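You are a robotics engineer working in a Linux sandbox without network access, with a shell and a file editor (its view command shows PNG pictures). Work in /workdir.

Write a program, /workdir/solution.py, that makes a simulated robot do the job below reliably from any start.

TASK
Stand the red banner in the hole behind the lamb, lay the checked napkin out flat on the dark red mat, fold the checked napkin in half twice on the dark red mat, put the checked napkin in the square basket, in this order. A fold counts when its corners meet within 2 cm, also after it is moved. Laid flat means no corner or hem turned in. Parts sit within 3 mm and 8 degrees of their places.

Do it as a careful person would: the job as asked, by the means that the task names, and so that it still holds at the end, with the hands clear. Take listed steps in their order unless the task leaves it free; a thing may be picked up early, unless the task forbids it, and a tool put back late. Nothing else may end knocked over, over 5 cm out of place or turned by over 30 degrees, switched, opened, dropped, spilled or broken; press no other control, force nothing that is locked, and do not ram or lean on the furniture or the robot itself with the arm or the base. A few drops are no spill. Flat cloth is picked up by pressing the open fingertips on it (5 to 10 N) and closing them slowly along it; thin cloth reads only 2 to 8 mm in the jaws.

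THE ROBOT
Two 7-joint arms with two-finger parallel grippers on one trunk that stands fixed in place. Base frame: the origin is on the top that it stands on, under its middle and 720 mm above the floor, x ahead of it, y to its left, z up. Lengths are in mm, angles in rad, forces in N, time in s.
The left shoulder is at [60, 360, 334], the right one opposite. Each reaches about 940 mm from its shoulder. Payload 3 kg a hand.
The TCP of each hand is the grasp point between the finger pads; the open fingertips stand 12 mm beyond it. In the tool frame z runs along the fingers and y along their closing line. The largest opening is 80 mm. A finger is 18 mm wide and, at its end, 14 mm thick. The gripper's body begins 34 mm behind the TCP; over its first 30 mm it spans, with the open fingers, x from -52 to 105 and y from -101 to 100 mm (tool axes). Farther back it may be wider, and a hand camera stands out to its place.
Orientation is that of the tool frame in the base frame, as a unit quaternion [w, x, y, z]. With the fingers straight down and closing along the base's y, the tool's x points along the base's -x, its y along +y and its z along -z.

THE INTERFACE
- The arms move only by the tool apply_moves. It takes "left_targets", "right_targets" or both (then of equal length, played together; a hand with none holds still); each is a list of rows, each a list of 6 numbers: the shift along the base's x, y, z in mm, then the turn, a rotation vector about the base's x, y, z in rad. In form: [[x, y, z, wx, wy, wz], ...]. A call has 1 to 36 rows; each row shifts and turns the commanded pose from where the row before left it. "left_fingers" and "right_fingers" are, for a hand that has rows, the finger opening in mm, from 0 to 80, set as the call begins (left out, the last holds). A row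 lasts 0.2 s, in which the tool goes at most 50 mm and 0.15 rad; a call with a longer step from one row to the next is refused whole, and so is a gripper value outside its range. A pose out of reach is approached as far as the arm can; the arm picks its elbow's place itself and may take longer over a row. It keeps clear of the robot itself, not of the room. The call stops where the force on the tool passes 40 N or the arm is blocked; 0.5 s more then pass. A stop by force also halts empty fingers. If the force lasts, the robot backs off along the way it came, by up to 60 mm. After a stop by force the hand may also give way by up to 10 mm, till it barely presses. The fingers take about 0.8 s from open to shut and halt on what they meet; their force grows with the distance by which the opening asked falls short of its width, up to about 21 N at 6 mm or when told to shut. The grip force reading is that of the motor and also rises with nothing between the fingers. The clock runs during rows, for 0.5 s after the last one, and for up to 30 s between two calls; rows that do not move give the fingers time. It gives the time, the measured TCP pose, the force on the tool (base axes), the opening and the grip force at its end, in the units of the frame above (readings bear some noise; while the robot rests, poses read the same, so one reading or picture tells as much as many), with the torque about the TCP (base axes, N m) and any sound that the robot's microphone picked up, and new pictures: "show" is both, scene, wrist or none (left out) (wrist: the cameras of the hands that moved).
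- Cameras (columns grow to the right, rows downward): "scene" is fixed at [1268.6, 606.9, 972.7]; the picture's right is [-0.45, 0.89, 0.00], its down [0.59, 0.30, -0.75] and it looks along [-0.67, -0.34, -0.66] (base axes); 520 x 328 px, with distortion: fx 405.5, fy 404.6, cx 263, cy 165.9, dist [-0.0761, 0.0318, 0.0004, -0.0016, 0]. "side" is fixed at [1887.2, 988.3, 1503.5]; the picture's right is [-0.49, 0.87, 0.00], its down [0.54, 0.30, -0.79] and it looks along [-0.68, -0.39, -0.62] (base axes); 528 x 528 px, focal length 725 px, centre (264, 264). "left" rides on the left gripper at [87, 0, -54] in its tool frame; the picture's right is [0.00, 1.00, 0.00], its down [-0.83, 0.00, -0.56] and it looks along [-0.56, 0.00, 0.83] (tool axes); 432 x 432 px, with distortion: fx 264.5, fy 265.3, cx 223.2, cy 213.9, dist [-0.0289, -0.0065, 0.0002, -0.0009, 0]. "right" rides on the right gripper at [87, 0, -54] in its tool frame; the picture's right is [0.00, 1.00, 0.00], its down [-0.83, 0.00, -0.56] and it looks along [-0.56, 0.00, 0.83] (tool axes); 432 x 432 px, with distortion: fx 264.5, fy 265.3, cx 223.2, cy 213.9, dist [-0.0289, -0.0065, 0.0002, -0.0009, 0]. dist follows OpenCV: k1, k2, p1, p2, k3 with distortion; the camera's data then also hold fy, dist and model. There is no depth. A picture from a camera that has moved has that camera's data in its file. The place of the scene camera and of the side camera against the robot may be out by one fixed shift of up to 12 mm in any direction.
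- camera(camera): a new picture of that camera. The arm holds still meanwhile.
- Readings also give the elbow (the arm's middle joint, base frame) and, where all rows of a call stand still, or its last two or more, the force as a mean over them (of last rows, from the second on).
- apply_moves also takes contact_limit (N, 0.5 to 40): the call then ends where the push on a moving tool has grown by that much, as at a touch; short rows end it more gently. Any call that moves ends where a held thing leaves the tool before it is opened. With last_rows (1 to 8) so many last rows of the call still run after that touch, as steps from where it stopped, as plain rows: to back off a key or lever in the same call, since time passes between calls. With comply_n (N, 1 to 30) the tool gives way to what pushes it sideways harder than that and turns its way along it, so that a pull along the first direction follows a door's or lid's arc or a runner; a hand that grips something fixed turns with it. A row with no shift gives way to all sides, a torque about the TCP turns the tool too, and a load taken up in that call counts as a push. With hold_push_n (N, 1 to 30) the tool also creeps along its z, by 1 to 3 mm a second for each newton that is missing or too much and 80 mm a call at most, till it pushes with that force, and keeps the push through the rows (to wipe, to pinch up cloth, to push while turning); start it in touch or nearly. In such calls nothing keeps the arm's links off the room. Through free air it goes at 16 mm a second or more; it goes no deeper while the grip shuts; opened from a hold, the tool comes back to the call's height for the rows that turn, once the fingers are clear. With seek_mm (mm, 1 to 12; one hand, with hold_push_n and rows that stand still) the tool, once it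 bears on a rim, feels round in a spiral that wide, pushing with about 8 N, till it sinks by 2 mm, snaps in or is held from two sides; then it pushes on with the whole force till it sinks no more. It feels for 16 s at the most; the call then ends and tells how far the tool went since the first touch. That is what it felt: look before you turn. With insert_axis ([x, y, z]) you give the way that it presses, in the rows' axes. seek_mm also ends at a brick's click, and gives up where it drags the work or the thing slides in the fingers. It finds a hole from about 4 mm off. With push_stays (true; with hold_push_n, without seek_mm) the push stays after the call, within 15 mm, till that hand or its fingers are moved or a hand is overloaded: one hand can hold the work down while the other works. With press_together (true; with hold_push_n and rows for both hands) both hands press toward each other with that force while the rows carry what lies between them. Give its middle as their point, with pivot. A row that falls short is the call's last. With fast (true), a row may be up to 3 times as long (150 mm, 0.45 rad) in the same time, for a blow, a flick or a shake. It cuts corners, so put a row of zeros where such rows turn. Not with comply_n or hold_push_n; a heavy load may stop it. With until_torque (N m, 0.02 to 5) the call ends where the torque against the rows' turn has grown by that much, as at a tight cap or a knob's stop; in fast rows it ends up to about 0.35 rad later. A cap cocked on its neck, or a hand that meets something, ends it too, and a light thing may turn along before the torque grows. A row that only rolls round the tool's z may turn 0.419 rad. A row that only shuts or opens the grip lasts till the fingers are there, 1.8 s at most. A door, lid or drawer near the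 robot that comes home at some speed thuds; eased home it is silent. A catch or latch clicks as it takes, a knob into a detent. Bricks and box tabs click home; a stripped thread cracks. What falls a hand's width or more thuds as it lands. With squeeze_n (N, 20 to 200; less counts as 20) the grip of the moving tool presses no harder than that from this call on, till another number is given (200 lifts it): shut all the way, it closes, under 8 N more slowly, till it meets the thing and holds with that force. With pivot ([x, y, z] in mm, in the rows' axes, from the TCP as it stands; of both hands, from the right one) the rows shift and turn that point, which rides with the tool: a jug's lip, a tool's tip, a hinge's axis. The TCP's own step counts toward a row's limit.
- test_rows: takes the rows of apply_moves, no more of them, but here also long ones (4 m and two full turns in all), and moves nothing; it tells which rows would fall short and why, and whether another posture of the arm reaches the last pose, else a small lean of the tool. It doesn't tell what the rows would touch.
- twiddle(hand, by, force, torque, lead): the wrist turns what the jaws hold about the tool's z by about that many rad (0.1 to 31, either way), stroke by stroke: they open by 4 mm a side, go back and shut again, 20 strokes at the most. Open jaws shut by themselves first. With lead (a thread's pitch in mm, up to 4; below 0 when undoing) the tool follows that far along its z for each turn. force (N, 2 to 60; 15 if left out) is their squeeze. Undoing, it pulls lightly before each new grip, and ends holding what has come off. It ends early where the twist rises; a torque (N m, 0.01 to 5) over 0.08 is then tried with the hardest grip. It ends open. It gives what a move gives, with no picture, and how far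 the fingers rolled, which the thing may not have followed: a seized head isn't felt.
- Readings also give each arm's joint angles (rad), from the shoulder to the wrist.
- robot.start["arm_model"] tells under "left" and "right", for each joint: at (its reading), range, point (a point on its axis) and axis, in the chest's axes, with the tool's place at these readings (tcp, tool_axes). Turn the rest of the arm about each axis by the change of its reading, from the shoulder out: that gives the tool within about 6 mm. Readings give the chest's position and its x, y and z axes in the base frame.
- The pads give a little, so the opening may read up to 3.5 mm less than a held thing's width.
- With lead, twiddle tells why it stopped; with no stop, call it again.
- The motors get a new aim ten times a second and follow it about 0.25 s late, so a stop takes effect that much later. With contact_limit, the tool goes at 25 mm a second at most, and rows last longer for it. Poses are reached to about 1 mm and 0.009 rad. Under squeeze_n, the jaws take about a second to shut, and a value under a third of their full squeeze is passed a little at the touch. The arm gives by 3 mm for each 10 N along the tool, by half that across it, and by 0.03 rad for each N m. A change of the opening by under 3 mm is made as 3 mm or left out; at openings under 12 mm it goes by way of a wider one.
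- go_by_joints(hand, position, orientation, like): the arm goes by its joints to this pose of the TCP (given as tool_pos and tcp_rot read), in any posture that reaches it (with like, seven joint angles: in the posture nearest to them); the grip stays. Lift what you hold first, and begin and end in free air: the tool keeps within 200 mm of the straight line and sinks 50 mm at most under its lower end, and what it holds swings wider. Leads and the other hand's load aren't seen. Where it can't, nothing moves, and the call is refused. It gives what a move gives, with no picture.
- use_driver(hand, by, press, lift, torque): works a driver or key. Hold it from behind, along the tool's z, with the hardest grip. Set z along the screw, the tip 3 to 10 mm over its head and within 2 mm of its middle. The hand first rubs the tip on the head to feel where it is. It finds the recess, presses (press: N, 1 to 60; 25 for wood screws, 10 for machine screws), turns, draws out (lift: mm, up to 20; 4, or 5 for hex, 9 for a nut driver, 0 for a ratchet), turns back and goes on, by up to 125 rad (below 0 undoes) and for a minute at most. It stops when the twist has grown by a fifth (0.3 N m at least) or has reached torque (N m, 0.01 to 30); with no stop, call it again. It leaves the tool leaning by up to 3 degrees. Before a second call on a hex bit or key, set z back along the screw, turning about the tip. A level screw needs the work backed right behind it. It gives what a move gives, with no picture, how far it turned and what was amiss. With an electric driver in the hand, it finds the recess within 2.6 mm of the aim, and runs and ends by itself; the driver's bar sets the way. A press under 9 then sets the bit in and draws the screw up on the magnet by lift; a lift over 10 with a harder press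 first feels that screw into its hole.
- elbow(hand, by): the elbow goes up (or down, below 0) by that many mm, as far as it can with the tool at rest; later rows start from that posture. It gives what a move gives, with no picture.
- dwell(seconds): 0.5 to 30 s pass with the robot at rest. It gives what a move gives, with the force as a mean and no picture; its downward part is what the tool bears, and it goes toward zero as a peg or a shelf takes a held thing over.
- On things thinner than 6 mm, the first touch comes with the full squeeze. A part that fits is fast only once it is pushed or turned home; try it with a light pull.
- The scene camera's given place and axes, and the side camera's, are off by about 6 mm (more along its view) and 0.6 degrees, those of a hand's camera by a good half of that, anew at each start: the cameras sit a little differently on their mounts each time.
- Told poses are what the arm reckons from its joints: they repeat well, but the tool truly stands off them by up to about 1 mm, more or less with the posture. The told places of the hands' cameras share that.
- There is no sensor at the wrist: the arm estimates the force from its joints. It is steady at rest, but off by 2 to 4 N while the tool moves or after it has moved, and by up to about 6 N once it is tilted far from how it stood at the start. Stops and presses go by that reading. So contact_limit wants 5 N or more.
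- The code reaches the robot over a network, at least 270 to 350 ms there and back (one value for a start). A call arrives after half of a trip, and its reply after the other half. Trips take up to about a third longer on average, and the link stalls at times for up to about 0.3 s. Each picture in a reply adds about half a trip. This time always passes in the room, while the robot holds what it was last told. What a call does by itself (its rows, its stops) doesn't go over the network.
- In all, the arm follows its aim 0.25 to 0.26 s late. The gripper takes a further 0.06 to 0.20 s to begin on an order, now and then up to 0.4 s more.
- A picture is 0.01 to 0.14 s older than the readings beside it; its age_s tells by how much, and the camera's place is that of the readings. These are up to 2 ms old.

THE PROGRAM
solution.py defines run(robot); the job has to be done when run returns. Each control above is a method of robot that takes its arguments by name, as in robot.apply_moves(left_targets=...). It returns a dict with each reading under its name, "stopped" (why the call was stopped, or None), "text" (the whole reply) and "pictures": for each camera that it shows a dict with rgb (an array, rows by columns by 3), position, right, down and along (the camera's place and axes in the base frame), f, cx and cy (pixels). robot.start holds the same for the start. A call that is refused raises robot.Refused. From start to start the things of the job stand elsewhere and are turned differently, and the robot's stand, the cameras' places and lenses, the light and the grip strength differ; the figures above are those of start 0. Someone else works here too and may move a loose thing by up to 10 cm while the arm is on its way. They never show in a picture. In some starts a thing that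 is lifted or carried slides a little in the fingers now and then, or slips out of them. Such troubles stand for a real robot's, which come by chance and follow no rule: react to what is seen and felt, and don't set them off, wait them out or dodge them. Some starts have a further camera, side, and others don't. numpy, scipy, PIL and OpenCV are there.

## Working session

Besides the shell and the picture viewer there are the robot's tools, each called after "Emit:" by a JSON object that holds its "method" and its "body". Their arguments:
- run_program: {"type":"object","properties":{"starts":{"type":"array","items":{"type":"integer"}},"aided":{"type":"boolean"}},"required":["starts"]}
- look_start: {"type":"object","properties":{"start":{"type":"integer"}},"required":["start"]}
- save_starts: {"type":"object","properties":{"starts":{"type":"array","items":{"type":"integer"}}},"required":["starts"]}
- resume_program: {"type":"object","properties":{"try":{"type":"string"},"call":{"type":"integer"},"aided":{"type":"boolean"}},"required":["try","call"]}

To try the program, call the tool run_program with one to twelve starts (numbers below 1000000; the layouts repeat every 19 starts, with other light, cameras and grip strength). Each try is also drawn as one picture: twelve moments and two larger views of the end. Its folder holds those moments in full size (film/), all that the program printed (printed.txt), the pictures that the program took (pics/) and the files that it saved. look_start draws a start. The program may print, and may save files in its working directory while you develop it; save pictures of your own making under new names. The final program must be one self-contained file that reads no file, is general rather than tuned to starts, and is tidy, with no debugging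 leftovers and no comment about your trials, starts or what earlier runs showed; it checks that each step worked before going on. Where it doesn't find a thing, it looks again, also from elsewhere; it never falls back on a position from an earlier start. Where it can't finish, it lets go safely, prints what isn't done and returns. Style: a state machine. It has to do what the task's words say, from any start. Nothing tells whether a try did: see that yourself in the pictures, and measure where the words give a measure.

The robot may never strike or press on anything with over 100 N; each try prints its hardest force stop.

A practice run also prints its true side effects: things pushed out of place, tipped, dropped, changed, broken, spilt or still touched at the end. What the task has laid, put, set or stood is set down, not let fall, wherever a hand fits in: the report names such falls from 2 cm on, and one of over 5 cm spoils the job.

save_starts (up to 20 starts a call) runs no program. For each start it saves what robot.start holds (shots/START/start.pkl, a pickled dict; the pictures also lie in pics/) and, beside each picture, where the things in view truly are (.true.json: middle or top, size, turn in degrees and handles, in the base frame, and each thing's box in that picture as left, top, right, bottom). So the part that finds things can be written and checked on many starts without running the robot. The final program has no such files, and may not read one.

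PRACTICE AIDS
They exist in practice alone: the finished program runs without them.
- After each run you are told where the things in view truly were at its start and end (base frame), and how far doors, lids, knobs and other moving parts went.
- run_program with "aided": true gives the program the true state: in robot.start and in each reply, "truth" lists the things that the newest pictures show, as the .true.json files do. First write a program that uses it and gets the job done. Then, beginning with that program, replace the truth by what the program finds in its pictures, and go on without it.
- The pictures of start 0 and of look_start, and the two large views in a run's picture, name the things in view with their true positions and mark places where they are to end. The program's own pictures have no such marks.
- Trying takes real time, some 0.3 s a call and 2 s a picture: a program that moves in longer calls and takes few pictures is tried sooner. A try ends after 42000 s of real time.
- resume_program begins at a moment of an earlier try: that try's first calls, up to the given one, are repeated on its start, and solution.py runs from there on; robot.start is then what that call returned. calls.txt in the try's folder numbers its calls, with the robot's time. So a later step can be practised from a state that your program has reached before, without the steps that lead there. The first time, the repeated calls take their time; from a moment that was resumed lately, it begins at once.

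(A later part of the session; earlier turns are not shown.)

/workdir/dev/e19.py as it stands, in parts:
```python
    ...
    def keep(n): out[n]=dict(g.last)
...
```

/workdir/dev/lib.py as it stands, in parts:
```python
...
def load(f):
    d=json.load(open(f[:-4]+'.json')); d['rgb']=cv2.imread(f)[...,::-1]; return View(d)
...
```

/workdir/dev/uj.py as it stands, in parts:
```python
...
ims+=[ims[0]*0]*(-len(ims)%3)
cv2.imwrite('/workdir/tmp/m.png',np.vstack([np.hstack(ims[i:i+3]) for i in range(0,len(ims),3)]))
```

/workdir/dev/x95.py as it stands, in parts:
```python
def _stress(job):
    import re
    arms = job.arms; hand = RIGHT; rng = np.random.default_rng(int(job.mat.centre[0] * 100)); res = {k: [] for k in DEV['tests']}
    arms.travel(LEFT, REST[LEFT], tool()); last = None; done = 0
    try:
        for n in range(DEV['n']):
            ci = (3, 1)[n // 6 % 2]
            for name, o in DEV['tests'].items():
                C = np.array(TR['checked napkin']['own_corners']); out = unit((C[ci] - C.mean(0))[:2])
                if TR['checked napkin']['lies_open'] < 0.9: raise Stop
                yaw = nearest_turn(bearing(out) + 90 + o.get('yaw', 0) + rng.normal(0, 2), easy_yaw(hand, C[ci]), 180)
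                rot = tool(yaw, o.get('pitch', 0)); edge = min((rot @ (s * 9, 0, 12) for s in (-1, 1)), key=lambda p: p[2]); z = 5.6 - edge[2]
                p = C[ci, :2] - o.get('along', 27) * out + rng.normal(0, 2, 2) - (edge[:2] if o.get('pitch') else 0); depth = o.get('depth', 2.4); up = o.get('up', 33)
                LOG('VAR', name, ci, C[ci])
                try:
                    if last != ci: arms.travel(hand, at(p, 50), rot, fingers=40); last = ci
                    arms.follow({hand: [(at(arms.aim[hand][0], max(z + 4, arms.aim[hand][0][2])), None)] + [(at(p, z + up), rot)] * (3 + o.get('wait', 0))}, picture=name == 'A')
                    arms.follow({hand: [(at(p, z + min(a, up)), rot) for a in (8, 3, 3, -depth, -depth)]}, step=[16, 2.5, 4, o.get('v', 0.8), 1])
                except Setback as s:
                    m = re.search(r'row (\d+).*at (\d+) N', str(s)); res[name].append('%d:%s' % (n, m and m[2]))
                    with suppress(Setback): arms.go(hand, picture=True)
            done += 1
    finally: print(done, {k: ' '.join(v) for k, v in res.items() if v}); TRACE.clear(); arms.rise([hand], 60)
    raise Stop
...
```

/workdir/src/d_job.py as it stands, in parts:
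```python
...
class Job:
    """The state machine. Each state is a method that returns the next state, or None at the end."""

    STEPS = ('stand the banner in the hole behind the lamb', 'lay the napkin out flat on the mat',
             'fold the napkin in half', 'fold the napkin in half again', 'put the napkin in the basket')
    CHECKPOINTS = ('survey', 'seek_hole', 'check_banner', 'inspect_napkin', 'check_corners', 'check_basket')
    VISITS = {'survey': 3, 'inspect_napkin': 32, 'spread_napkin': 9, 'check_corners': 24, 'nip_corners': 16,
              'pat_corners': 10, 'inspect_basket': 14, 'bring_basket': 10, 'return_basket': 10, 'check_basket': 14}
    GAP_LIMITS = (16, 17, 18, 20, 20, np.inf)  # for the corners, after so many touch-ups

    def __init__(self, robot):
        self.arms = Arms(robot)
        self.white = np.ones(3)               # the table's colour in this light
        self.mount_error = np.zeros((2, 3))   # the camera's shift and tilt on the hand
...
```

Emit:
{"method": "run_program", "body": {"starts": [547,548,549,550,551,552,553,554,555,556,557,558], "aided": true}}

```text
start 547: the program ran to its end; ended at 522 s after 160 calls; force stops 0; side effects: none; picture: runs/268_start547/film.png
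truly, at the start (base frame, mm): plaster lamb middle [286.0, 211.0, 40.0], turned -159.0 degrees; easter banner middle [460.0, 209.0, 73.0], turned -105.0 degrees; checked napkin middle [599.0, 322.0, 11.0], its own corners [[504.0, 440.0, 1.0], [507.0, 224.0, 1.0], [690.0, 192.0, 1.0], [683.0, 427.0, 1.0]], 48% lying open; dark red mat top [432.0, -155.0, 4.0], turned -90.0 degrees; square basket top [361.0, 413.0, 5.0], turned -90.0 degrees; square basket middle [361.0, 413.0, 15.0], turned -90.0 degrees; banner block middle [467.0, 235.0, 12.0], turned -105.0 degrees; white egg middle [546.0, 742.0, 71.0], turned 0.0 degrees; dark red mat middle [432.0, -155.0, 2.0], turned -90.0 degrees; white egg middle [494.0, 794.0, 71.0], turned 0.0 degrees; dye bowl middle [290.0, 750.0, 80.0], turned 0.0 degrees; boiled egg tray middle [520.0, 820.0, 50.0], turned 90.0 degrees; white egg middle [546.0, 846.0, 71.0], turned 0.0 degrees
truly, at the end (base frame, mm): plaster lamb middle [286.0, 211.0, 40.0], turned -159.0 degrees; easter banner middle [352.0, 216.0, 71.0], turned -25.0 degrees; checked napkin middle [355.0, 414.0, 12.0], its own corners [[285.0, 346.0, 15.0], [290.0, 344.0, 13.0], [290.0, 346.0, 14.0], [289.0, 345.0, 13.0]], 25% lying open; dark red mat top [432.0, -155.0, 4.0], turned -90.0 degrees; square basket top [360.0, 410.0, 5.0], turned -90.0 degrees; small t-shirt middle [369.0, -584.0, 52.0], its own corners (two of the hem, then the upper outer ends) [[479.0, -559.0, 55.0], [476.0, -634.0, 49.0], [397.0, -651.0, 51.0], [400.0, -521.0, 52.0]], the middle of its top edge [480.0, -582.0, 51.0], 29% lying open; banner block middle [467.0, 235.0, 12.0], turned -105.0 degrees; folded t-shirt middle [376.0, -582.0, 31.0], turned -89.0 degrees; folded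 t-shirt middle [387.0, -589.0, 10.0], turned -91.0 degrees; square basket middle [360.0, 410.0, 15.0], turned -90.0 degrees; dark red mat middle [432.0, -155.0, 2.0], turned -90.0 degrees
The job is done.
seek plan [0.48] fetc [0.74] spre [0.97] smoo [1.00] tidy [1.00] fold [0.53/5,11] fold [0.28/24(-4,-14,1)(-11,-22,2)(-6,-23,3)] nip_ [0.27/9 g6] brin lay_ Ur [0.26/6 g4] [0.26/6] retu [0.25/6(-1,-4,-2)(0,-5,-1)(-2,-5,-2)] t=522 real 834

start 548: the program ran to its end; ended at 491 s after 153 calls; force stops 0; side effects: none; picture: runs/268_start548/film.png
truly, at the start (base frame, mm): plaster lamb middle [229.0, 228.0, 40.0], turned -163.0 degrees; easter banner middle [341.0, 224.0, 73.0], turned -95.0 degrees; checked napkin middle [599.0, 322.0, 11.0], its own corners [[504.0, 440.0, 1.0], [507.0, 224.0, 1.0], [690.0, 192.0, 1.0], [683.0, 427.0, 1.0]], 48% lying open; dark red mat top [404.0, -149.0, 4.0], turned -91.0 degrees; square basket top [361.0, 413.0, 5.0], turned -90.0 degrees; square basket middle [361.0, 413.0, 15.0], turned -90.0 degrees; white egg middle [546.0, 742.0, 71.0], turned 0.0 degrees; dye bowl middle [290.0, 750.0, 80.0], turned 0.0 degrees; dark red mat middle [404.0, -149.0, 2.0], turned -91.0 degrees; white egg middle [494.0, 794.0, 71.0], turned 0.0 degrees; boiled egg tray middle [520.0, 820.0, 50.0], turned 90.0 degrees; banner block middle [343.0, 251.0, 12.0], turned -95.0 degrees; white egg middle [546.0, 846.0, 71.0], turned 0.0 degrees
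truly, at the end (base frame, mm): plaster lamb middle [229.0, 228.0, 40.0], turned -163.0 degrees; easter banner middle [294.0, 226.0, 71.0], turned -32.0 degrees; checked napkin middle [350.0, 413.0, 14.0], its own corners [[282.0, 349.0, 16.0], [293.0, 343.0, 13.0], [290.0, 342.0, 13.0], [290.0, 348.0, 7.0]], 23% lying open; dark red mat top [404.0, -149.0, 4.0], turned -91.0 degrees; square basket top [360.0, 415.0, 5.0], turned -90.0 degrees; small t-shirt middle [369.0, -584.0, 52.0], its own corners (two of the hem, then the upper outer ends) [[479.0, -559.0, 55.0], [476.0, -634.0, 49.0], [397.0, -651.0, 51.0], [400.0, -521.0, 52.0]], the middle of its top edge [480.0, -582.0, 51.0], 29% lying open; folded t-shirt middle [376.0, -582.0, 31.0], turned -89.0 degrees; folded t-shirt middle [387.0, -589.0, 10.0], turned -91.0 degrees; banner block middle [341.0, 252.0, 12.0], turned -94.0 degrees; square basket middle [360.0, 415.0, 15.0], turned -90.0 degrees
The job is done.
seek plan Ul [0.48] fetc [0.77] spre [1.00] tidy [1.00] fold [0.52/3,8] fold Ur [0.27/22(-8,-12,0)(-11,-14,2)(-6,-21,3)] nip_ [0.26/8 g9] brin lay_ [0.23/14 g14] [0.23/14] retu [0.23/13(-1,-8,-9)(-7,-8,-3)(-6,-11,-3)] t=491 real 768

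start 549: the program ran to its end; ended at 497 s after 151 calls; force stops 1, the hardest at 96 N; side effects: none; picture: runs/268_start549/film.png
truly, at the start (base frame, mm): plaster lamb middle [267.0, 217.0, 40.0], turned -179.0 degrees; easter banner middle [392.0, 206.0, 73.0], turned -73.0 degrees; checked napkin middle [599.0, 322.0, 11.0], its own corners [[504.0, 440.0, 1.0], [507.0, 224.0, 1.0], [690.0, 192.0, 1.0], [683.0, 427.0, 1.0]], 48% lying open; dark red mat top [424.0, -152.0, 4.0], turned -92.0 degrees; square basket top [361.0, 413.0, 5.0], turned -90.0 degrees; square basket middle [361.0, 413.0, 15.0], turned -90.0 degrees; banner block middle [383.0, 232.0, 12.0], turned -73.0 degrees; dark red mat middle [424.0, -152.0, 2.0], turned -92.0 degrees; white egg middle [546.0, 742.0, 71.0], turned 0.0 degrees
truly, at the end (base frame, mm): plaster lamb middle [267.0, 217.0, 40.0], turned -179.0 degrees; easter banner middle [336.0, 204.0, 71.0], turned -29.0 degrees; checked napkin middle [355.0, 409.0, 13.0], its own corners [[290.0, 346.0, 11.0], [288.0, 341.0, 9.0], [280.0, 343.0, 15.0], [294.0, 346.0, 7.0]], 24% lying open; dark red mat top [424.0, -152.0, 4.0], turned -92.0 degrees; square basket top [360.0, 411.0, 5.0], turned -90.0 degrees; small t-shirt middle [369.0, -584.0, 52.0], its own corners (two of the hem, then the upper outer ends) [[479.0, -559.0, 55.0], [476.0, -634.0, 49.0], [397.0, -651.0, 51.0], [400.0, -521.0, 52.0]], the middle of its top edge [480.0, -582.0, 51.0], 29% lying open; folded t-shirt middle [376.0, -582.0, 31.0], turned -89.0 degrees; folded t-shirt middle [387.0, -589.0, 10.0], turned -91.0 degrees; banner block middle [384.0, 231.0, 12.0], turned -73.0 degrees; square basket middle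 [360.0, 411.0, 15.0], turned -90.0 degrees
The job is done.
seek plan [0.48] fetc [0.74] spre [1.00] tidy [0.99] fold [0.52/8,11] fold [0.27/18(-6,-16,0)(-11,-7,0)(-6,-17,2)] nip_ [0.26/10 g5] brin lay_ Ur [0.25/17 g6] [0.25/17] retu [0.24/16(0,-4,-4)(-3,10,4)(-5,2,-2)] t=497 real 797

start 550: the program ran to its end; ended at 507 s after 163 calls; force stops 0; side effects: none; picture: runs/268_start550/film.png
truly, at the start (base frame, mm): plaster lamb middle [271.0, 226.0, 40.0], turned 153.0 degrees; easter banner middle [408.0, 218.0, 73.0], turned -81.0 degrees; checked napkin middle [599.0, 322.0, 11.0], its own corners [[504.0, 440.0, 1.0], [507.0, 224.0, 1.0], [690.0, 192.0, 1.0], [683.0, 427.0, 1.0]], 48% lying open; dark red mat top [406.0, -148.0, 4.0], turned -91.0 degrees; square basket top [361.0, 413.0, 5.0], turned -90.0 degrees; square basket middle [361.0, 413.0, 15.0], turned -90.0 degrees; banner block middle [404.0, 245.0, 12.0], turned -81.0 degrees; white egg middle [546.0, 742.0, 71.0], turned 0.0 degrees; dark red mat middle [406.0, -148.0, 2.0], turned -91.0 degrees; white egg middle [494.0, 794.0, 71.0], turned 0.0 degrees; dye bowl middle [290.0, 750.0, 80.0], turned 0.0 degrees; boiled egg tray middle [520.0, 820.0, 50.0], turned 90.0 degrees; white egg middle [546.0, 846.0, 71.0], turned 0.0 degrees
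truly, at the end (base frame, mm): plaster lamb middle [271.0, 226.0, 40.0], turned 153.0 degrees; easter banner middle [334.0, 192.0, 71.0], turned -31.0 degrees; checked napkin middle [350.0, 412.0, 14.0], its own corners [[297.0, 344.0, 13.0], [295.0, 336.0, 8.0], [296.0, 339.0, 8.0], [296.0, 340.0, 6.0]], 24% lying open; dark red mat top [406.0, -148.0, 4.0], turned -91.0 degrees; square basket top [361.0, 412.0, 5.0], turned -90.0 degrees; small t-shirt middle [369.0, -584.0, 52.0], its own corners (two of the hem, then the upper outer ends) [[479.0, -559.0, 55.0], [476.0, -634.0, 49.0], [397.0, -651.0, 51.0], [400.0, -521.0, 52.0]], the middle of its top edge [480.0, -582.0, 51.0], 29% lying open; folded t-shirt middle [376.0, -582.0, 31.0], turned -89.0 degrees; banner block middle [404.0, 245.0, 12.0], turned -81.0 degrees; folded t-shirt middle [387.0, -589.0, 10.0], turned -91.0 degrees; square basket middle [361.0, 412.0, 15.0], turned -90.0 degrees
The job is done.
seek plan [0.48] fetc [0.77] spre [1.00] tidy [1.00] fold [0.51/5,9] fold [0.27/15(-5,-2,0)(-8,-12,1)(-6,-13,5)] nip_ [0.26/9 g5] brin lay_ Ur [0.25/14 g20] nip_ [0.25/9 g9] Ul [0.25/9] retu [0.24/10(-4,1,-7)(-5,1,-5)(-8,2,-5)] t=506 real 766

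start 551: the program ran to its end; ended at 498 s after 152 calls; force stops 0; side effects: none; picture: runs/268_start551/film.png
truly, at the start (base frame, mm): plaster lamb middle [226.0, 230.0, 40.0], turned 152.0 degrees; easter banner middle [435.0, 214.0, 73.0], turned -84.0 degrees; checked napkin middle [599.0, 322.0, 11.0], its own corners [[504.0, 440.0, 1.0], [507.0, 224.0, 1.0], [690.0, 192.0, 1.0], [683.0, 427.0, 1.0]], 48% lying open; dark red mat top [447.0, -151.0, 4.0], turned -90.0 degrees; square basket top [361.0, 413.0, 5.0], turned -90.0 degrees; dark red mat middle [447.0, -151.0, 2.0], turned -90.0 degrees; square basket middle [361.0, 413.0, 15.0], turned -90.0 degrees; white egg middle [546.0, 742.0, 71.0], turned 0.0 degrees; white egg middle [494.0, 794.0, 71.0], turned 0.0 degrees; dye bowl middle [290.0, 750.0, 80.0], turned 0.0 degrees; banner block middle [432.0, 241.0, 12.0], turned -84.0 degrees
truly, at the end (base frame, mm): plaster lamb middle [226.0, 230.0, 40.0], turned 152.0 degrees; easter banner middle [288.0, 194.0, 71.0], turned -35.0 degrees; checked napkin middle [350.0, 414.0, 13.0], its own corners [[279.0, 353.0, 23.0], [290.0, 345.0, 9.0], [291.0, 345.0, 8.0], [285.0, 344.0, 9.0]], 25% lying open; dark red mat top [447.0, -151.0, 4.0], turned -90.0 degrees; square basket top [360.0, 414.0, 5.0], turned -90.0 degrees; small t-shirt middle [369.0, -584.0, 52.0], its own corners (two of the hem, then the upper outer ends) [[479.0, -559.0, 55.0], [476.0, -634.0, 49.0], [397.0, -651.0, 51.0], [400.0, -521.0, 52.0]], the middle of its top edge [480.0, -582.0, 51.0], 29% lying open; folded t-shirt middle [376.0, -582.0, 31.0], turned -89.0 degrees; banner block middle [431.0, 241.0, 12.0], turned -84.0 degrees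; folded t-shirt middle [387.0, -589.0, 10.0], turned -91.0 degrees; square basket middle [360.0, 414.0, 15.0], turned -90.0 degrees; dark red mat middle [447.0, -151.0, 2.0], turned -90.0 degrees
The job is done.
seek plan [0.48] fetc [0.76] spre [1.00] tidy [1.00] fold [0.52/3,9] fold [0.28/25(-7,-8,0)(-11,-19,1)(-7,-24,3)] nip_ [0.28/19 g13] brin lay_ Ur [0.25/21 g15] [0.25/21] retu [0.25/21(-9,-6,-14)(-8,-12,-15)(-8,-11,-14)] t=498 real 781

start 552: the program ran to its end; ended at 508 s after 163 calls; force stops 0; side effects: none; picture: runs/268_start552/film.png
truly, at the start (base frame, mm): plaster lamb middle [292.0, 217.0, 40.0], turned 162.0 degrees; easter banner middle [437.0, 200.0, 73.0], turned -83.0 degrees; checked napkin middle [599.0, 322.0, 11.0], its own corners [[504.0, 440.0, 1.0], [507.0, 224.0, 1.0], [690.0, 192.0, 1.0], [683.0, 427.0, 1.0]], 48% lying open; dark red mat top [414.0, -150.0, 4.0], turned -90.0 degrees; square basket top [361.0, 413.0, 5.0], turned -90.0 degrees; square basket middle [361.0, 413.0, 15.0], turned -90.0 degrees; white egg middle [546.0, 742.0, 71.0], turned 0.0 degrees; dye bowl middle [290.0, 750.0, 80.0], turned 0.0 degrees; white egg middle [494.0, 794.0, 71.0], turned 0.0 degrees; dark red mat middle [414.0, -150.0, 2.0], turned -90.0 degrees; boiled egg tray middle [520.0, 820.0, 50.0], turned 90.0 degrees; white egg middle [546.0, 846.0, 71.0], turned 0.0 degrees; banner block middle [433.0, 227.0, 12.0], turned -83.0 degrees; white egg middle [494.0, 898.0, 71.0], turned 0.0 degrees
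truly, at the end (base frame, mm): plaster lamb middle [292.0, 217.0, 40.0], turned 162.0 degrees; easter banner middle [358.0, 189.0, 71.0], turned -33.0 degrees; checked napkin middle [352.0, 413.0, 11.0], its own corners [[284.0, 346.0, 12.0], [289.0, 344.0, 10.0], [287.0, 344.0, 9.0], [287.0, 344.0, 8.0]], 25% lying open; dark red mat top [414.0, -150.0, 4.0], turned -90.0 degrees; square basket top [360.0, 410.0, 5.0], turned -90.0 degrees; small t-shirt middle [369.0, -584.0, 52.0], its own corners (two of the hem, then the upper outer ends) [[479.0, -559.0, 55.0], [476.0, -634.0, 49.0], [397.0, -651.0, 51.0], [400.0, -521.0, 52.0]], the middle of its top edge [480.0, -582.0, 51.0], 29% lying open; folded t-shirt middle [376.0, -582.0, 31.0], turned -89.0 degrees; banner block middle [432.0, 226.0, 12.0], turned -83.0 degrees; folded t-shirt middle [387.0, -589.0, 10.0], turned -91.0 degrees; square basket middle [360.0, 410.0, 15.0], turned -90.0 degrees
bring_basket: stopped in row 16 (left hand): the held thing left the tool
The job is done.
seek plan [0.48] fetc [0.75] spre [1.00] tidy [1.00] fold [0.51/5,9] fold [0.27/21(-6,-7,1)(-11,-18,1)(-6,-18,3)] nip_ [0.26/7 g5] brin [0.26/7 g5] brin lay_ Ur [0.25/6 g3] [0.25/6] retu [0.25/6(-2,-3,-4)(-2,-3,-3)(-2,-5,-2)] t=508 real 748

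start 553: the program ran to its end; ended at 484 s after 151 calls; force stops 0; side effects: none; picture: runs/268_start553/film.png
truly, at the start (base frame, mm): plaster lamb middle [277.0, 204.0, 40.0], turned -178.0 degrees; easter banner middle [411.0, 214.0, 73.0], turned -78.0 degrees; checked napkin middle [599.0, 322.0, 11.0], its own corners [[504.0, 440.0, 1.0], [507.0, 224.0, 1.0], [690.0, 192.0, 1.0], [683.0, 427.0, 1.0]], 48% lying open; dark red mat top [414.0, -145.0, 4.0], turned -89.0 degrees; square basket top [361.0, 413.0, 5.0], turned -90.0 degrees; white egg middle [546.0, 742.0, 71.0], turned 0.0 degrees; square basket middle [361.0, 413.0, 15.0], turned -90.0 degrees; white egg middle [494.0, 794.0, 71.0], turned 0.0 degrees; dark red mat middle [414.0, -145.0, 2.0], turned -89.0 degrees; dye bowl middle [290.0, 750.0, 80.0], turned 0.0 degrees; banner block middle [406.0, 241.0, 12.0], turned -78.0 degrees; boiled egg tray middle [520.0, 820.0, 50.0], turned 90.0 degrees; white egg middle [546.0, 846.0, 71.0], turned 0.0 degrees
truly, at the end (base frame, mm): plaster lamb middle [277.0, 204.0, 40.0], turned -178.0 degrees; easter banner middle [346.0, 193.0, 71.0], turned -29.0 degrees; checked napkin middle [343.0, 412.0, 15.0], its own corners [[277.0, 346.0, 16.0], [286.0, 344.0, 10.0], [284.0, 347.0, 14.0], [282.0, 345.0, 9.0]], 24% lying open; dark red mat top [414.0, -145.0, 4.0], turned -89.0 degrees; square basket top [360.0, 415.0, 5.0], turned -90.0 degrees; small t-shirt middle [369.0, -584.0, 52.0], its own corners (two of the hem, then the upper outer ends) [[479.0, -559.0, 55.0], [476.0, -634.0, 49.0], [397.0, -651.0, 51.0], [400.0, -521.0, 52.0]], the middle of its top edge [480.0, -582.0, 51.0], 29% lying open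; folded t-shirt middle [376.0, -582.0, 31.0], turned -89.0 degrees; banner block middle [406.0, 240.0, 12.0], turned -78.0 degrees; folded t-shirt middle [387.0, -589.0, 10.0], turned -91.0 degrees; square basket middle [360.0, 415.0, 15.0], turned -90.0 degrees
The job is done.
seek plan [0.48] fetc [0.75] spre [1.00] tidy [0.99] fold [0.53/7,10] fold [0.29/28(-10,-11,0)(-15,-23,2)(-8,-23,3)] nip_ [0.28/10 g5] brin lay_ Ur [0.24/11 g8] [0.24/11] retu [0.24/11(-1,-5,-7)(1,-7,-2)(-2,-9,-6)] t=483 real 749

start 554: the program ran to its end; ended at 546 s after 175 calls; force stops 0; side effects: none; picture: runs/268_start554/film.png
truly, at the start (base frame, mm): plaster lamb middle [225.0, 224.0, 40.0], turned 161.0 degrees; easter banner middle [430.0, 217.0, 73.0], turned -98.0 degrees; checked napkin middle [599.0, 322.0, 11.0], its own corners [[504.0, 440.0, 1.0], [507.0, 224.0, 1.0], [690.0, 192.0, 1.0], [683.0, 427.0, 1.0]], 48% lying open; dark red mat top [419.0, -157.0, 4.0], turned -89.0 degrees; square basket top [361.0, 413.0, 5.0], turned -90.0 degrees; square basket middle [361.0, 413.0, 15.0], turned -90.0 degrees; white egg middle [546.0, 742.0, 71.0], turned 0.0 degrees; dye bowl middle [290.0, 750.0, 80.0], turned 0.0 degrees; white egg middle [494.0, 794.0, 71.0], turned 0.0 degrees; banner block middle [433.0, 244.0, 12.0], turned -98.0 degrees; boiled egg tray middle [520.0, 820.0, 50.0], turned 90.0 degrees; dark red mat middle [419.0, -157.0, 2.0], turned -89.0 degrees; white egg middle [546.0, 846.0, 71.0], turned 0.0 degrees
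truly, at the end (base frame, mm): plaster lamb middle [225.0, 224.0, 40.0], turned 161.0 degrees; easter banner middle [288.0, 191.0, 71.0], turned -42.0 degrees; checked napkin middle [354.0, 408.0, 16.0], its own corners [[282.0, 352.0, 10.0], [293.0, 342.0, 8.0], [291.0, 344.0, 9.0], [290.0, 347.0, 9.0]], 23% lying open; dark red mat top [419.0, -157.0, 4.0], turned -89.0 degrees; square basket top [364.0, 412.0, 5.0], turned -90.0 degrees; small t-shirt middle [369.0, -584.0, 52.0], its own corners (two of the hem, then the upper outer ends) [[479.0, -559.0, 55.0], [476.0, -634.0, 49.0], [397.0, -651.0, 51.0], [400.0, -521.0, 52.0]], the middle of its top edge [480.0, -582.0, 51.0], 29% lying open; folded t-shirt middle [376.0, -582.0, 31.0], turned -89.0 degrees; banner block middle [433.0, 244.0, 12.0], turned -98.0 degrees; folded t-shirt middle [387.0, -589.0, 10.0], turned -91.0 degrees; square basket middle [364.0, 412.0, 15.0], turned -90.0 degrees
bring_basket: stopped in row 15 (left hand): the held thing left the tool
bring_basket: stopped in row 16 (left hand): the held thing left the tool
The job is done.
seek plan [0.48] fetc [0.76] spre [1.00] tidy [1.00] fold [0.51/7,8] fold Ur [0.27/30(-8,-8,0)(-18,-23,2)(-12,-28,5)] nip_ [0.26/10 g7] brin [0.26/10 g7] brin [0.26/10 g7] brin lay_ [0.23/15 g11] [0.23/15] retu [0.23/15(-5,-8,-1)(-8,-9,-1)(-10,-11,-2)] t=546 real 784

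start 555: the program ran to its end; ended at 789 s after 228 calls; force stops 0; side effects: none; picture: runs/268_start555/film.png
truly, at the start (base frame, mm): plaster lamb middle [275.0, 246.0, 40.0], turned 169.0 degrees; easter banner middle [432.0, 209.0, 73.0], turned -103.0 degrees; checked napkin middle [599.0, 322.0, 11.0], its own corners [[504.0, 440.0, 1.0], [507.0, 224.0, 1.0], [690.0, 192.0, 1.0], [683.0, 427.0, 1.0]], 48% lying open; dark red mat top [438.0, -153.0, 4.0], turned -91.0 degrees; square basket top [361.0, 413.0, 5.0], turned -90.0 degrees; square basket middle [361.0, 413.0, 15.0], turned -90.0 degrees; white egg middle [546.0, 742.0, 71.0], turned 0.0 degrees; banner block middle [438.0, 236.0, 12.0], turned -103.0 degrees; dark red mat middle [438.0, -153.0, 2.0], turned -91.0 degrees; white egg middle [494.0, 794.0, 71.0], turned 0.0 degrees; dye bowl middle [290.0, 750.0, 80.0], turned 0.0 degrees; boiled egg tray middle [520.0, 820.0, 50.0], turned 90.0 degrees
truly, at the end (base frame, mm): plaster lamb middle [275.0, 246.0, 40.0], turned 169.0 degrees; easter banner middle [344.0, 227.0, 71.0], turned -24.0 degrees; checked napkin middle [544.0, -99.0, 12.0], its own corners [[449.0, -53.0, 8.0], [554.0, 52.0, 26.0], [469.0, -42.0, 14.0], [591.0, -259.0, 23.0]], 43% lying open; dark red mat top [438.0, -153.0, 4.0], turned -91.0 degrees; square basket top [361.0, 413.0, 5.0], turned -90.0 degrees; small t-shirt middle [369.0, -584.0, 52.0], its own corners (two of the hem, then the upper outer ends) [[479.0, -559.0, 55.0], [476.0, -634.0, 49.0], [397.0, -651.0, 51.0], [400.0, -521.0, 52.0]], the middle of its top edge [480.0, -582.0, 51.0], 29% lying open; folded t-shirt middle [376.0, -582.0, 31.0], turned -89.0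 degrees; banner block middle [437.0, 235.0, 12.0], turned -102.0 degrees; folded t-shirt middle [387.0, -589.0, 10.0], turned -91.0 degrees; square basket middle [361.0, 413.0, 15.0], turned -90.0 degrees
Giving up: shake_out_napkin does not succeed.
Not done: lay the napkin out flat on the mat.
Not done: fold the napkin in half.
Not done: fold the napkin in half again.
Not done: put the napkin in the basket.
seek plan [0.48] fetc [0.75] spre [0.91] smoo [0.97] tidy Ul [0.95] spre Ur [0.99] tidy [1.00] fold [0.52/5,7] fold [0.33/7,25(-13,-18,12)(27,83,-1)(31,78,-2)] shak [0.38] open Ul [0.32] shak [0.38] shak [0.42] shak [0.47] shak [0.34] shak [0.39] spre [0.43] t=789 real 1499

start 556: the program ran to its end; ended at 494 s after 153 calls; force stops 0; side effects: none; picture: runs/268_start556/film.png
truly, at the start (base frame, mm): plaster lamb middle [269.0, 225.0, 40.0], turned 163.0 degrees; easter banner middle [439.0, 226.0, 73.0], turned -88.0 degrees; checked napkin middle [599.0, 322.0, 11.0], its own corners [[504.0, 440.0, 1.0], [507.0, 224.0, 1.0], [690.0, 192.0, 1.0], [683.0, 427.0, 1.0]], 48% lying open; dark red mat top [398.0, -149.0, 4.0], turned -90.0 degrees; square basket top [361.0, 413.0, 5.0], turned -90.0 degrees; square basket middle [361.0, 413.0, 15.0], turned -90.0 degrees; white egg middle [546.0, 742.0, 71.0], turned 0.0 degrees; dye bowl middle [290.0, 750.0, 80.0], turned 0.0 degrees; white egg middle [494.0, 794.0, 71.0], turned 0.0 degrees; dark red mat middle [398.0, -149.0, 2.0], turned -90.0 degrees; boiled egg tray middle [520.0, 820.0, 50.0], turned 90.0 degrees; banner block middle [438.0, 254.0, 12.0], turned -88.0 degrees; white egg middle [546.0, 846.0, 71.0], turned 0.0 degrees
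truly, at the end (base frame, mm): plaster lamb middle [269.0, 225.0, 40.0], turned 163.0 degrees; easter banner middle [334.0, 196.0, 71.0], turned -36.0 degrees; checked napkin middle [361.0, 408.0, 12.0], its own corners [[284.0, 352.0, 22.0], [291.0, 344.0, 11.0], [290.0, 347.0, 12.0], [291.0, 349.0, 11.0]], 26% lying open; dark red mat top [398.0, -149.0, 4.0], turned -90.0 degrees; square basket top [364.0, 412.0, 5.0], turned -90.0 degrees; small t-shirt middle [369.0, -584.0, 52.0], its own corners (two of the hem, then the upper outer ends) [[479.0, -559.0, 55.0], [476.0, -634.0, 49.0], [397.0, -651.0, 51.0], [400.0, -521.0, 52.0]], the middle of its top edge [480.0, -582.0, 51.0], 29% lying open; folded t-shirt middle [376.0, -582.0, 31.0], turned -89.0 degrees; banner block middle [437.0, 253.0, 12.0], turned -87.0 degrees; folded t-shirt middle [387.0, -589.0, 10.0], turned -91.0 degrees; square basket middle [364.0, 412.0, 15.0], turned -90.0 degrees
The job is done.
seek plan [0.48] fetc [0.70] spre Ul [0.99] tidy [0.99] fold [0.52/4,10] fold [0.28/28(-10,-18,0)(-14,-24,2)(-11,-24,5)] nip_ [0.27/12 g9] brin lay_ Ur [0.26/15 g12] [0.26/15] retu [0.26/15(-3,-7,-11)(-5,-6,-10)(-8,-7,-11)] t=494 real 751

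start 557: the program ran to its end; ended at 585 s after 186 calls; force stops 0; side effects: none; picture: runs/268_start557/film.png
truly, at the start (base frame, mm): plaster lamb middle [268.0, 437.0, 40.0], turned 177.0 degrees; easter banner middle [476.0, 413.0, 73.0], turned -57.0 degrees; checked napkin middle [599.0, 522.0, 11.0], its own corners [[504.0, 640.0, 1.0], [507.0, 424.0, 1.0], [690.0, 392.0, 1.0], [683.0, 627.0, 1.0]], 48% lying open; dark red mat top [394.0, 46.0, 4.0], turned -91.0 degrees; square basket top [361.0, 613.0, 5.0], turned -90.0 degrees; dark red mat middle [394.0, 46.0, 2.0], turned -91.0 degrees; dye bowl middle [290.0, 950.0, 80.0], turned 0.0 degrees
truly, at the end (base frame, mm): plaster lamb middle [268.0, 437.0, 40.0], turned 176.0 degrees; easter banner middle [339.0, 443.0, 71.0], turned 19.0 degrees; checked napkin middle [348.0, 611.0, 13.0], its own corners [[276.0, 549.0, 16.0], [292.0, 547.0, 12.0], [289.0, 552.0, 31.0], [280.0, 548.0, 12.0]], 24% lying open; dark red mat top [394.0, 46.0, 4.0], turned -91.0 degrees; square basket top [361.0, 610.0, 5.0], turned -90.0 degrees; small t-shirt middle [369.0, -384.0, 52.0], its own corners (two of the hem, then the upper outer ends) [[479.0, -359.0, 55.0], [476.0, -435.0, 49.0], [397.0, -451.0, 51.0], [400.0, -322.0, 52.0]], the middle of its top edge [481.0, -382.0, 51.0], 29% lying open; folded t-shirt middle [376.0, -382.0, 31.0], turned -89.0 degrees; folded t-shirt middle [387.0, -389.0, 10.0], turned -91.0 degrees; banner block middle [463.0, 436.0, 12.0], turned -57.0 degrees; dark red mat middle [394.0, 46.0, 2.0], turned -91.0 degrees
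The job is done.
seek plan Ul [0.48] fetc [0.79] spre [0.99] tidy [0.98] fold [0.52/5,9] fold Ul [0.27/18(-7,-17,0)(-10,-11,1)(-4,-13,4)] nip_ [0.26/10 g6] brin lay_ [0.24/23 g16] nip_ Ul [0.24/27 g24] nip_ [0.24/23 g18] nip_ [0.24/22 g5] [0.24/22] retu [0.24/21(-1,-4,-4)(3,-13,15)(-2,-16,-4)] t=585 real 989

start 558: the program ran to its end; ended at 492 s after 152 calls; force stops 0; side effects: none; picture: runs/268_start558/film.png
truly, at the start (base frame, mm): plaster lamb middle [273.0, 198.0, 40.0], turned 173.0 degrees; easter banner middle [403.0, 216.0, 73.0], turned -95.0 degrees; checked napkin middle [599.0, 322.0, 11.0], its own corners [[504.0, 440.0, 1.0], [507.0, 224.0, 1.0], [690.0, 192.0, 1.0], [683.0, 427.0, 1.0]], 48% lying open; dark red mat top [402.0, -154.0, 4.0], turned -90.0 degrees; square basket top [361.0, 413.0, 5.0], turned -90.0 degrees; square basket middle [361.0, 413.0, 15.0], turned -90.0 degrees; white egg middle [546.0, 742.0, 71.0], turned 0.0 degrees; banner block middle [405.0, 243.0, 12.0], turned -95.0 degrees; white egg middle [494.0, 794.0, 71.0], turned 0.0 degrees; dye bowl middle [290.0, 750.0, 80.0], turned 0.0 degrees; boiled egg tray middle [520.0, 820.0, 50.0], turned 90.0 degrees; dark red mat middle [402.0, -154.0, 2.0], turned -90.0 degrees; white egg middle [546.0, 846.0, 71.0], turned 0.0 degrees
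truly, at the end (base frame, mm): plaster lamb middle [273.0, 198.0, 40.0], turned 173.0 degrees; easter banner middle [338.0, 175.0, 71.0], turned -41.0 degrees; checked napkin middle [358.0, 408.0, 14.0], its own corners [[291.0, 346.0, 6.0], [299.0, 336.0, 6.0], [299.0, 339.0, 9.0], [297.0, 342.0, 7.0]], 24% lying open; dark red mat top [402.0, -154.0, 4.0], turned -90.0 degrees; square basket top [363.0, 416.0, 5.0], turned -90.0 degrees; small t-shirt middle [369.0, -584.0, 52.0], its own corners (two of the hem, then the upper outer ends) [[479.0, -559.0, 55.0], [476.0, -634.0, 49.0], [397.0, -651.0, 51.0], [400.0, -521.0, 52.0]], the middle of its top edge [480.0, -582.0, 51.0], 29% lying open; folded t-shirt middle [376.0, -582.0, 31.0], turned -89.0 degrees; banner block middle [402.0, 243.0, 12.0], turned -94.0 degrees; folded t-shirt middle [387.0, -589.0, 10.0], turned -91.0 degrees; square basket middle [363.0, 416.0, 15.0], turned -90.0 degrees
The job is done.
seek plan [0.48] fetc [0.69] spre [1.00] tidy [0.98] fold [0.52/5,10] fold [0.28/21(-4,-9,1)(-8,-19,1)(-2,-16,3)] nip_ [0.27/10 g6] brin lay_ Ur [0.24/13 g13] [0.24/13] retu [0.24/13(-4,-6,1)(-7,-8,3)(-10,-8,0)] t=492 real 776
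```

```bash
cd /workdir && grep -n -B6 -A3 "force" runs/268_start549/log.txt | cut -c1-230; echo; awk '/== fold_once/{p=1} p' runs/268_start555/log.txt | head -48 | cut -c1-220; cat dev/uh.py
```

```text
21-  #11 t34 l [386.3, 225.5, 118.7] F[2, 1, -1] w7.7 j0.4 
22-  #12 t36 l [387.4, 221.6, 178.5] F[4, 2, -1] w8.0 j0.4 
23-== plant_banner after call 12
24-  #13 t38 l [312.6, 217.3, 176.8] F[1, 1, 0] w8.0 j0.4 
25-      easter banner [332.0, 206.0, 132.0] -28.0 1 [64.0, 201.0]
26-  #14 t40 l [312.6, 217.6, 139.4] F[2, 1, -1] w8.0 j0.4 
27:  #15 t47 l [313.3, 217.4, 116.8] F[1, 0, 0] w8.0 j0.4 stopped in row 29 (left hand): the force on the tool changed by as much as was asked; the commanded pose now lies on the row's line, as far along as the tool got
28-  #16 t48 l [313.7, 218.3, 118.7] F[1, -1, -1] w8.0 j0.4 
29-  #17 t50 l [313.6, 218.3, 118.5] F[2, -1, -1] w44.0 j0.4 
30-  #18 t52 l [313.1, 218.2, 178.9] F[2, 0, -1] w44.0 j0.3 
--
51-  #32 t113 l [546.3, -133.0, 282.1] F[0, -2, 0] w79.9 j0.2 
52-   seen share 0.708 box [252. 310.] sides [(303, 5, 91, 3), (197, 25, 75, 4), (285, 33, 83, -12), (226, 11, 88, -9)] corners [[586.0, -291.0], [625.0, 9.0], [428.0, 1.0], [360.0, -276.0]]
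53-== spread_napkin after call 32
54-  #33 t118 l [590.6, -7.8, 201.8] F[0, 1, 1] w47.0 j0.4 
55-  #34 t122 r [552.9, -277.9, 200.3] F[-1, 1, 0] w47.0 j-0.2 
56-  #35 t124 l [590.4, -7.9, 51.7] F[0, -3, 0] w47.0 j0.3 | r [553.6, -277.3, 51.0] F[0, 1, -1] w47.0 j-0.1 
57:  #36 t127 l [590.2, -6.1, 18.0] F[0, -1, 1] w47.0 j0.3 | r [553.7, -277.7, 17.3] F[0, 2, 4] w47.0 j-0.1 stopped in row 13 (left hand): the force on the tool passed its limit at 96 N (the readings are from after the stop); the 
58-  #37 t131 l [590.8, -6.6, 17.9] F[0, -1, 2] w2.1 j0.3 | r [553.6, -277.8, 17.2] F[2, 2, 3] w2.2 j-0.1 
59-  #38 t132 l [590.0, -6.3, 33.1] F[2, -1, 0] w2.1 j0.3 | r [553.8, -277.4, 33.6] F[-1, 3, -1] w2.2 j-0.1 
60-  #39 t136 l [435.5, 38.4, 198.5] F[1, 0, -2] w2.1 j0.5 | r [435.0, -237.7, 199.6] F[0, 1, -2] w2.2 j-0.1 

== fold_once after call 104
  #105 t331 l [340.3, -74.5, 199.4] F[1, -1, 0] w43.5 j0.5 
  #106 t337 r [609.3, -95.2, 198.9] F[1, -1, -1] w43.5 j0.4 
  #107 t339 l [340.3, -74.5, 49.4] F[0, -1, 0] w43.5 j0.3 | r [609.1, -95.4, 49.5] F[2, 0, 0] w43.5 j0.3 
  #108 t343 l [340.1, -76.1, 17.8] F[0, 1, 4] w43.5 j0.2 | r [610.1, -96.7, 18.1] F[0, -1, 3] w43.7 j0.3 
  #109 t346 l [340.3, -75.6, 17.7] F[-1, 1, 4] w2.1 j0.2 | r [610.2, -96.3, 18.1] F[1, -1, 3] w2.1 j0.3 
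  #110 t347 l [339.7, -75.5, 34.5] F[1, -2, -2] w1.9 j0.3 | r [609.7, -95.8, 33.9] F[3, -1, -3] w1.9 j0.3 
  #111 t350 l [340.0, -75.5, 170.6] F[0, 0, 0] w1.9 j0.5 | r [609.8, -96.6, 170.3] F[2, 1, -3] w1.9 j0.4 
  #112 t354 l [328.7, 105.3, 170.6] F[0, -1, -1] w1.9 j0.4 | r [601.6, 106.5, 170.3] F[-1, 0, -4] w1.9 j0.4 
  #113 t360 l [328.4, -119.1, 22.1] F[2, -1, 1] w2.1 j0.3 | r [601.8, -118.4, 22.8] F[1, 0, -1] w1.9 j0.3 
  #114 t361 l [329.0, -124.1, 22.3] F[2, 0, 1] w15.0 j0.3 | r [601.7, -123.4, 22.7] F[1, 2, -2] w15.0 j0.3 
  #115 t362 l [329.1, -128.9, 22.5] F[1, 1, -1] w28.2 j0.3 | r [601.8, -128.8, 22.5] F[1, 2, -2] w28.0 j0.3 
  #116 t365 l [328.3, -128.7, 200.2] F[0, 0, -1] w28.2 j0.5 | r [601.3, -128.6, 200.2] F[2, -1, -3] w28.0 j0.5 
== inspect_napkin after call 116
  #117 t372 r [521.0, -479.3, 299.0] F[3, 1, -2] w28.0 j0.2 
  #118 t375 l [531.7, -38.6, 290.9] F[1, -1, 0] w79.8 j0.4 
      nap 623,14,8 618,12,8 318,15,7 323,10,5 top20 open0.52 d01,23,03,12,02,13=[5, 7, 300, 300, 305, 295]
  #119 t377 l [509.3, -56.7, 296.1] F[1, -1, 0] w79.8 j0.4 
   seen share 0.501 box [313. 159.] sides [(151, 9, 82, 2), (310, 8, 77, 2), (153, 7, 88, 3), (306, 7, 76, 3)] corners [[617.0, -135.0], [625.0, 16.0], [315.0, 15.0], [311.0, -138.0]]
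== fold_again after call 119
  #120 t382 l [469.4, 7.6, 200.9] F[0, -2, -1] w45.8 j0.7 
  #121 t386 r [467.3, -115.6, 199.2] F[1, -1, -3] w46.1 j0.3 
  #122 t388 l [468.9, 7.7, 50.1] F[3, 1, -1] w45.8 j0.6 | r [466.8, -115.6, 48.6] F[2, 0, -1] w46.1 j0.4 
  #123 t392 l [469.1, 7.6, 20.2] F[1, 0, 2] w45.8 j0.6 | r [467.0, -115.8, 20.5] F[2, -1, 3] w46.1 j0.4 
  #124 t399 l [469.1, 7.1, 20.2] F[2, -2, 4] w2.2 j0.6 | r [468.3, -116.2, 21.3] F[2, 0, 5] w7.5 j0.4 
  #125 t400 l [469.2, 8.1, 34.5] F[1, -1, -2] w2.2 j0.6 | r [466.9, -116.1, 34.9] F[2, 0, -3] w2.2 j0.4 
  #126 t402 l [468.7, 8.0, 170.7] F[1, -1, 0] w2.2 j0.7 | r [466.0, -116.4, 170.9] F[1, 1, -4] w2.2 j0.3 
  #127 t407 l [285.0, -195.7, 171.3] F[3, -3, 1] w2.2 j-0.2 | r [375.1, -284.1, 170.6] F[-1, 4, -2] w2.2 j0.1 
  #128 t413 l [444.7, -36.2, 22.7] F[3, -2, 0] w2.2 j-0.2 | r [534.7, -124.7, 23.3] F[-3, 1, 1] w2.2 j0.2 
  #129 t415 l [448.5, -32.7, 22.9] F[1, -2, -1] w15.4 j-0.2 | r [539.0, -121.1, 22.5] F[0, 0, -1] w15.4 j0.2 
  #130 t416 l [451.3, -29.1, 23.1] F[-1, -2, 1] w28.3 j-0.2 | r [541.6, -117.5, 22.6] F[0, 1, -2] w28.3 j0.2 
  #131 t418 l [451.9, -29.0, 200.2] F[0, -1, 0] w28.3 j0.4 | r [541.7, -117.4, 200.6] F[1, -1, -1] w28.3 j0.2 
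== inspect_napkin after call 131
  #132 t424 r [521.2, -478.8, 300.9] F[1, -1, -3] w28.3 j-0.0 
  #133 t428 l [509.2, -126.0, 212.5] F[1, -1, -2] w80.0 j0.4 
      nap H c0=389,-208,7 c1=356,-131,5 top29 3-0 (3,-22,12) 2-1 (-7,1,1)
   seen share 0.312 box [192. 204.] sides [(160, 5, 86, -4), (151, 4, 100, 2), (153, 2, 90, 6), (191, 46, 92, 4)] corners [[485.0, -264.0], [557.0, -121.0], [448.0, -16.0], [347.0, -131.0]]
== shake_out_napkin after call 133
  #134 t435 l [382.0, -126.2, 200.2] F[1, 0, 2] w40.0 j0.9 
  #135 t437 l [381.6, -126.1, 50.5] F[0, -2, 2] w40.0 j0.7 
  #136 t440 l [381.7, -128.3, 18.0] F[-1, 2, 8] w40.0 j0.6 
  #137 t447 l [382.2, -128.5, 18.2] F[0, -2, 4] w2.4 j0.6 
  #138 t449 l [381.9, -127.9, 50.7] F[2, -1, 1] w2.4 j0.7 
  #139 t457 l [632.5, 142.0, 431.1] F[1, 1, 0] w2.4 j0.7 
  #140 t460 l [660.5, 350.1, 430.5] F[1, -2, 1] w2.4 j0.5 
  #141 t467 l [523.4, -221.1, 24.8] F[0, 1, 0] w2.4 j0.5 
  #142 t469 l [523.5, -221.1, 24.9] F[0, 1, 0] w49.9 j0.5 
== inspect_napkin after call 142
# the top views of the napkin in an unaided try, with what the program reads from them
from ua import *
d=sys.argv[1]; Q=[reply(f) for f in sorted(glob.glob(f'/workdir/runs/{d}/pics/???_left.json'))[1:]]
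P=lambda q:q['pictures']['left']; err=np.zeros((2,3)); white=table_colour(View(Q[0],np.ones(3),err)); V=lambda q:View(q,white,err)
i=[i for i,q in enumerate(Q) if abs(P(q)['position'][2]-220)<4][0]; err[0]+=find_mount_error(V(Q[i])); mat=find_mat(V(Q[i+1])); ims=[]
for q in Q:
    if int(q['n'])>35 and 280<P(q)['position'][2]<490 and P(q)['right'][1]>0.9:
        n=find_napkin(V(q),[mat],5.3)
        if not n: continue
        print(q['n'],'%.3f'%n.share,[(round(s.length),round(s.bend),round(s.first.blunt)) for s in n.sides()],n.is_flat())
        ims.append(u8(Plan(V(q),at(n.box.centre,5),210,1.4).rgb.transpose(1,0,2),q['n']))
sheet(ims[:int(sys.argv[2])],6)
```

```bash
cd /workdir && cat dev/lib.py | head -40; cat > dev/va.py <<'EOF'
# va.py RUNDIR:STATE[:idx] ... : raw left pictures kept in a state
import sys,pickle,cv2,numpy as np
ims=[]
for a in sys.argv[1:]:
    d,st,*ix=a.split(':'); K=pickle.load(open(f'/workdir/runs/{d}/keep.pkl','rb'))[3]
    L=[(n,q) for n,s,q in K if s==st and (st!='check_corners' or q['pictures']['left']['position'][2]<170)]
    if ix: L=[(n,q) for n,q in L if str(n) in ix[0].split(',')]
    for n,q in L:
        im=q['pictures']['left']['rgb'][...,::-1].copy()
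        if st=='check_corners': im=cv2.resize(im[150:366,115:331],None,fx=2,fy=2,interpolation=cv2.INTER_CUBIC)
        cv2.putText(im,f'{d[-3:]} #{n}',(3,14),0,.5,(0,255,255)); ims.append(im)
        print(d,n,[t['own_corners'] for t in q['truth'] if t['name']=='checked napkin'])
ims+=[ims[0]*0]*(-len(ims)%4)
cv2.imwrite('/workdir/tmp/m.png',np.vstack([np.hstack(ims[i:i+4]) for i in range(0,len(ims),4)]))
EOF
python3 dev/va.py 268_start551:check_corners 268_start557:check_corners 268_start555:inspect_napkin:119
```

```text
exec(open('/workdir/dev/base.py').read()); exec(open('/workdir/dev/cam.py').read())
import json,glob
np.set_printoptions(precision=1,suppress=True,linewidth=160)
def load(f):
    d=json.load(open(f[:-4]+'.json')); d['rgb']=cv2.imread(f)[...,::-1]; return View(d)
def zoom(v,x0,y0,x1,y1,k=6):
    im=cv2.resize(v.rgb[y0:y1,x0:x1,::-1],None,fx=k,fy=k,interpolation=cv2.INTER_CUBIC)
    for x in range((x0+9)//10*10,x1,10):
        cv2.line(im,(int((x-x0+.5)*k),0),(int((x-x0+.5)*k),8),(0,255,255)); cv2.putText(im,str(x),(int((x-x0+.5)*k)-12,20),0,.4,(0,255,255))
    for y in range((y0+9)//10*10,y1,10):
        cv2.line(im,(0,int((y-y0+.5)*k)),(8,int((y-y0+.5)*k)),(0,255,255)); cv2.putText(im,str(y),(10,int((y-y0+.5)*k)+4),0,.4,(0,255,255))
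    return im
def hcat(ims):
    H=max(i.shape[0] for i in ims); return np.hstack([cv2.copyMakeBorder(i,0,H-i.shape[0],0,4,0) for i in ims])
def vcat(ims):
    W=max(i.shape[1] for i in ims); return np.vstack([cv2.copyMakeBorder(i,0,4,0,W-i.shape[1],0) for i in ims])
def plan(v,x0,x1,y0,y1,z=5,k=3):
    # picture from above: up = +x, right = -y
    xs=np.arange(x1,x0,-1/k); ys=np.arange(y1,y0,-1/k)
    X,Y=np.meshgrid(xs,ys,indexing='ij'); uv=v.px(np.dstack([X,Y,X*0+z])).astype(np.float32)
    im=np.ascontiguousarray(cv2.remap(v.rgb[...,::-1],uv[...,0],uv[...,1],cv2.INTER_CUBIC))
    st=20 if k>=2 else 50
    for x in range(int(np.ceil(x0/st))*st,int(x1),st):
        r=int((x1-x)*k); cv2.line(im,(0,r),(8,r),(0,255,255)); cv2.putText(im,str(x),(10,r+4),0,.35,(0,255,255))
    for y in range(int(np.ceil(y0/st))*st,int(y1),st):
        c=int((y1-y)*k); cv2.line(im,(c,0),(c,8),(0,255,255)); cv2.putText(im,str(y),(c-12,20),0,.35,(0,255,255))
    return im
268_start551 101 [[[347.0, -117.0, 7.0], [358.0, -133.0, 7.0], [355.0, -132.0, 5.0], [349.0, -122.0, 7.0]]]
268_start551 138 [[[518.0, 39.0, 28.0], [518.0, 26.0, 13.0], [519.0, 26.0, 12.0], [515.0, 29.0, 13.0]]]
268_start557 104 [[[357.0, -95.0, 5.0], [357.0, -98.0, 14.0], [357.0, -96.0, 12.0], [361.0, -100.0, 5.0]]]
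268_start557 140 [[[509.0, 63.0, 16.0], [518.0, 54.0, 26.0], [524.0, 61.0, 33.0], [514.0, 60.0, 16.0]]]
268_start557 152 [[[510.0, 72.0, 16.0], [519.0, 51.0, 18.0], [520.0, 56.0, 36.0], [512.0, 63.0, 14.0]]]
268_start557 162 [[[509.0, 72.0, 19.0], [518.0, 58.0, 17.0], [519.0, 63.0, 35.0], [511.0, 68.0, 14.0]]]
268_start557 172 [[[507.0, 74.0, 19.0], [516.0, 60.0, 16.0], [517.0, 64.0, 35.0], [509.0, 70.0, 15.0]]]
268_start555 119 [[[623.0, 14.0, 8.0], [618.0, 12.0, 8.0], [318.0, 15.0, 7.0], [323.0, 10.0, 5.0]]]
```

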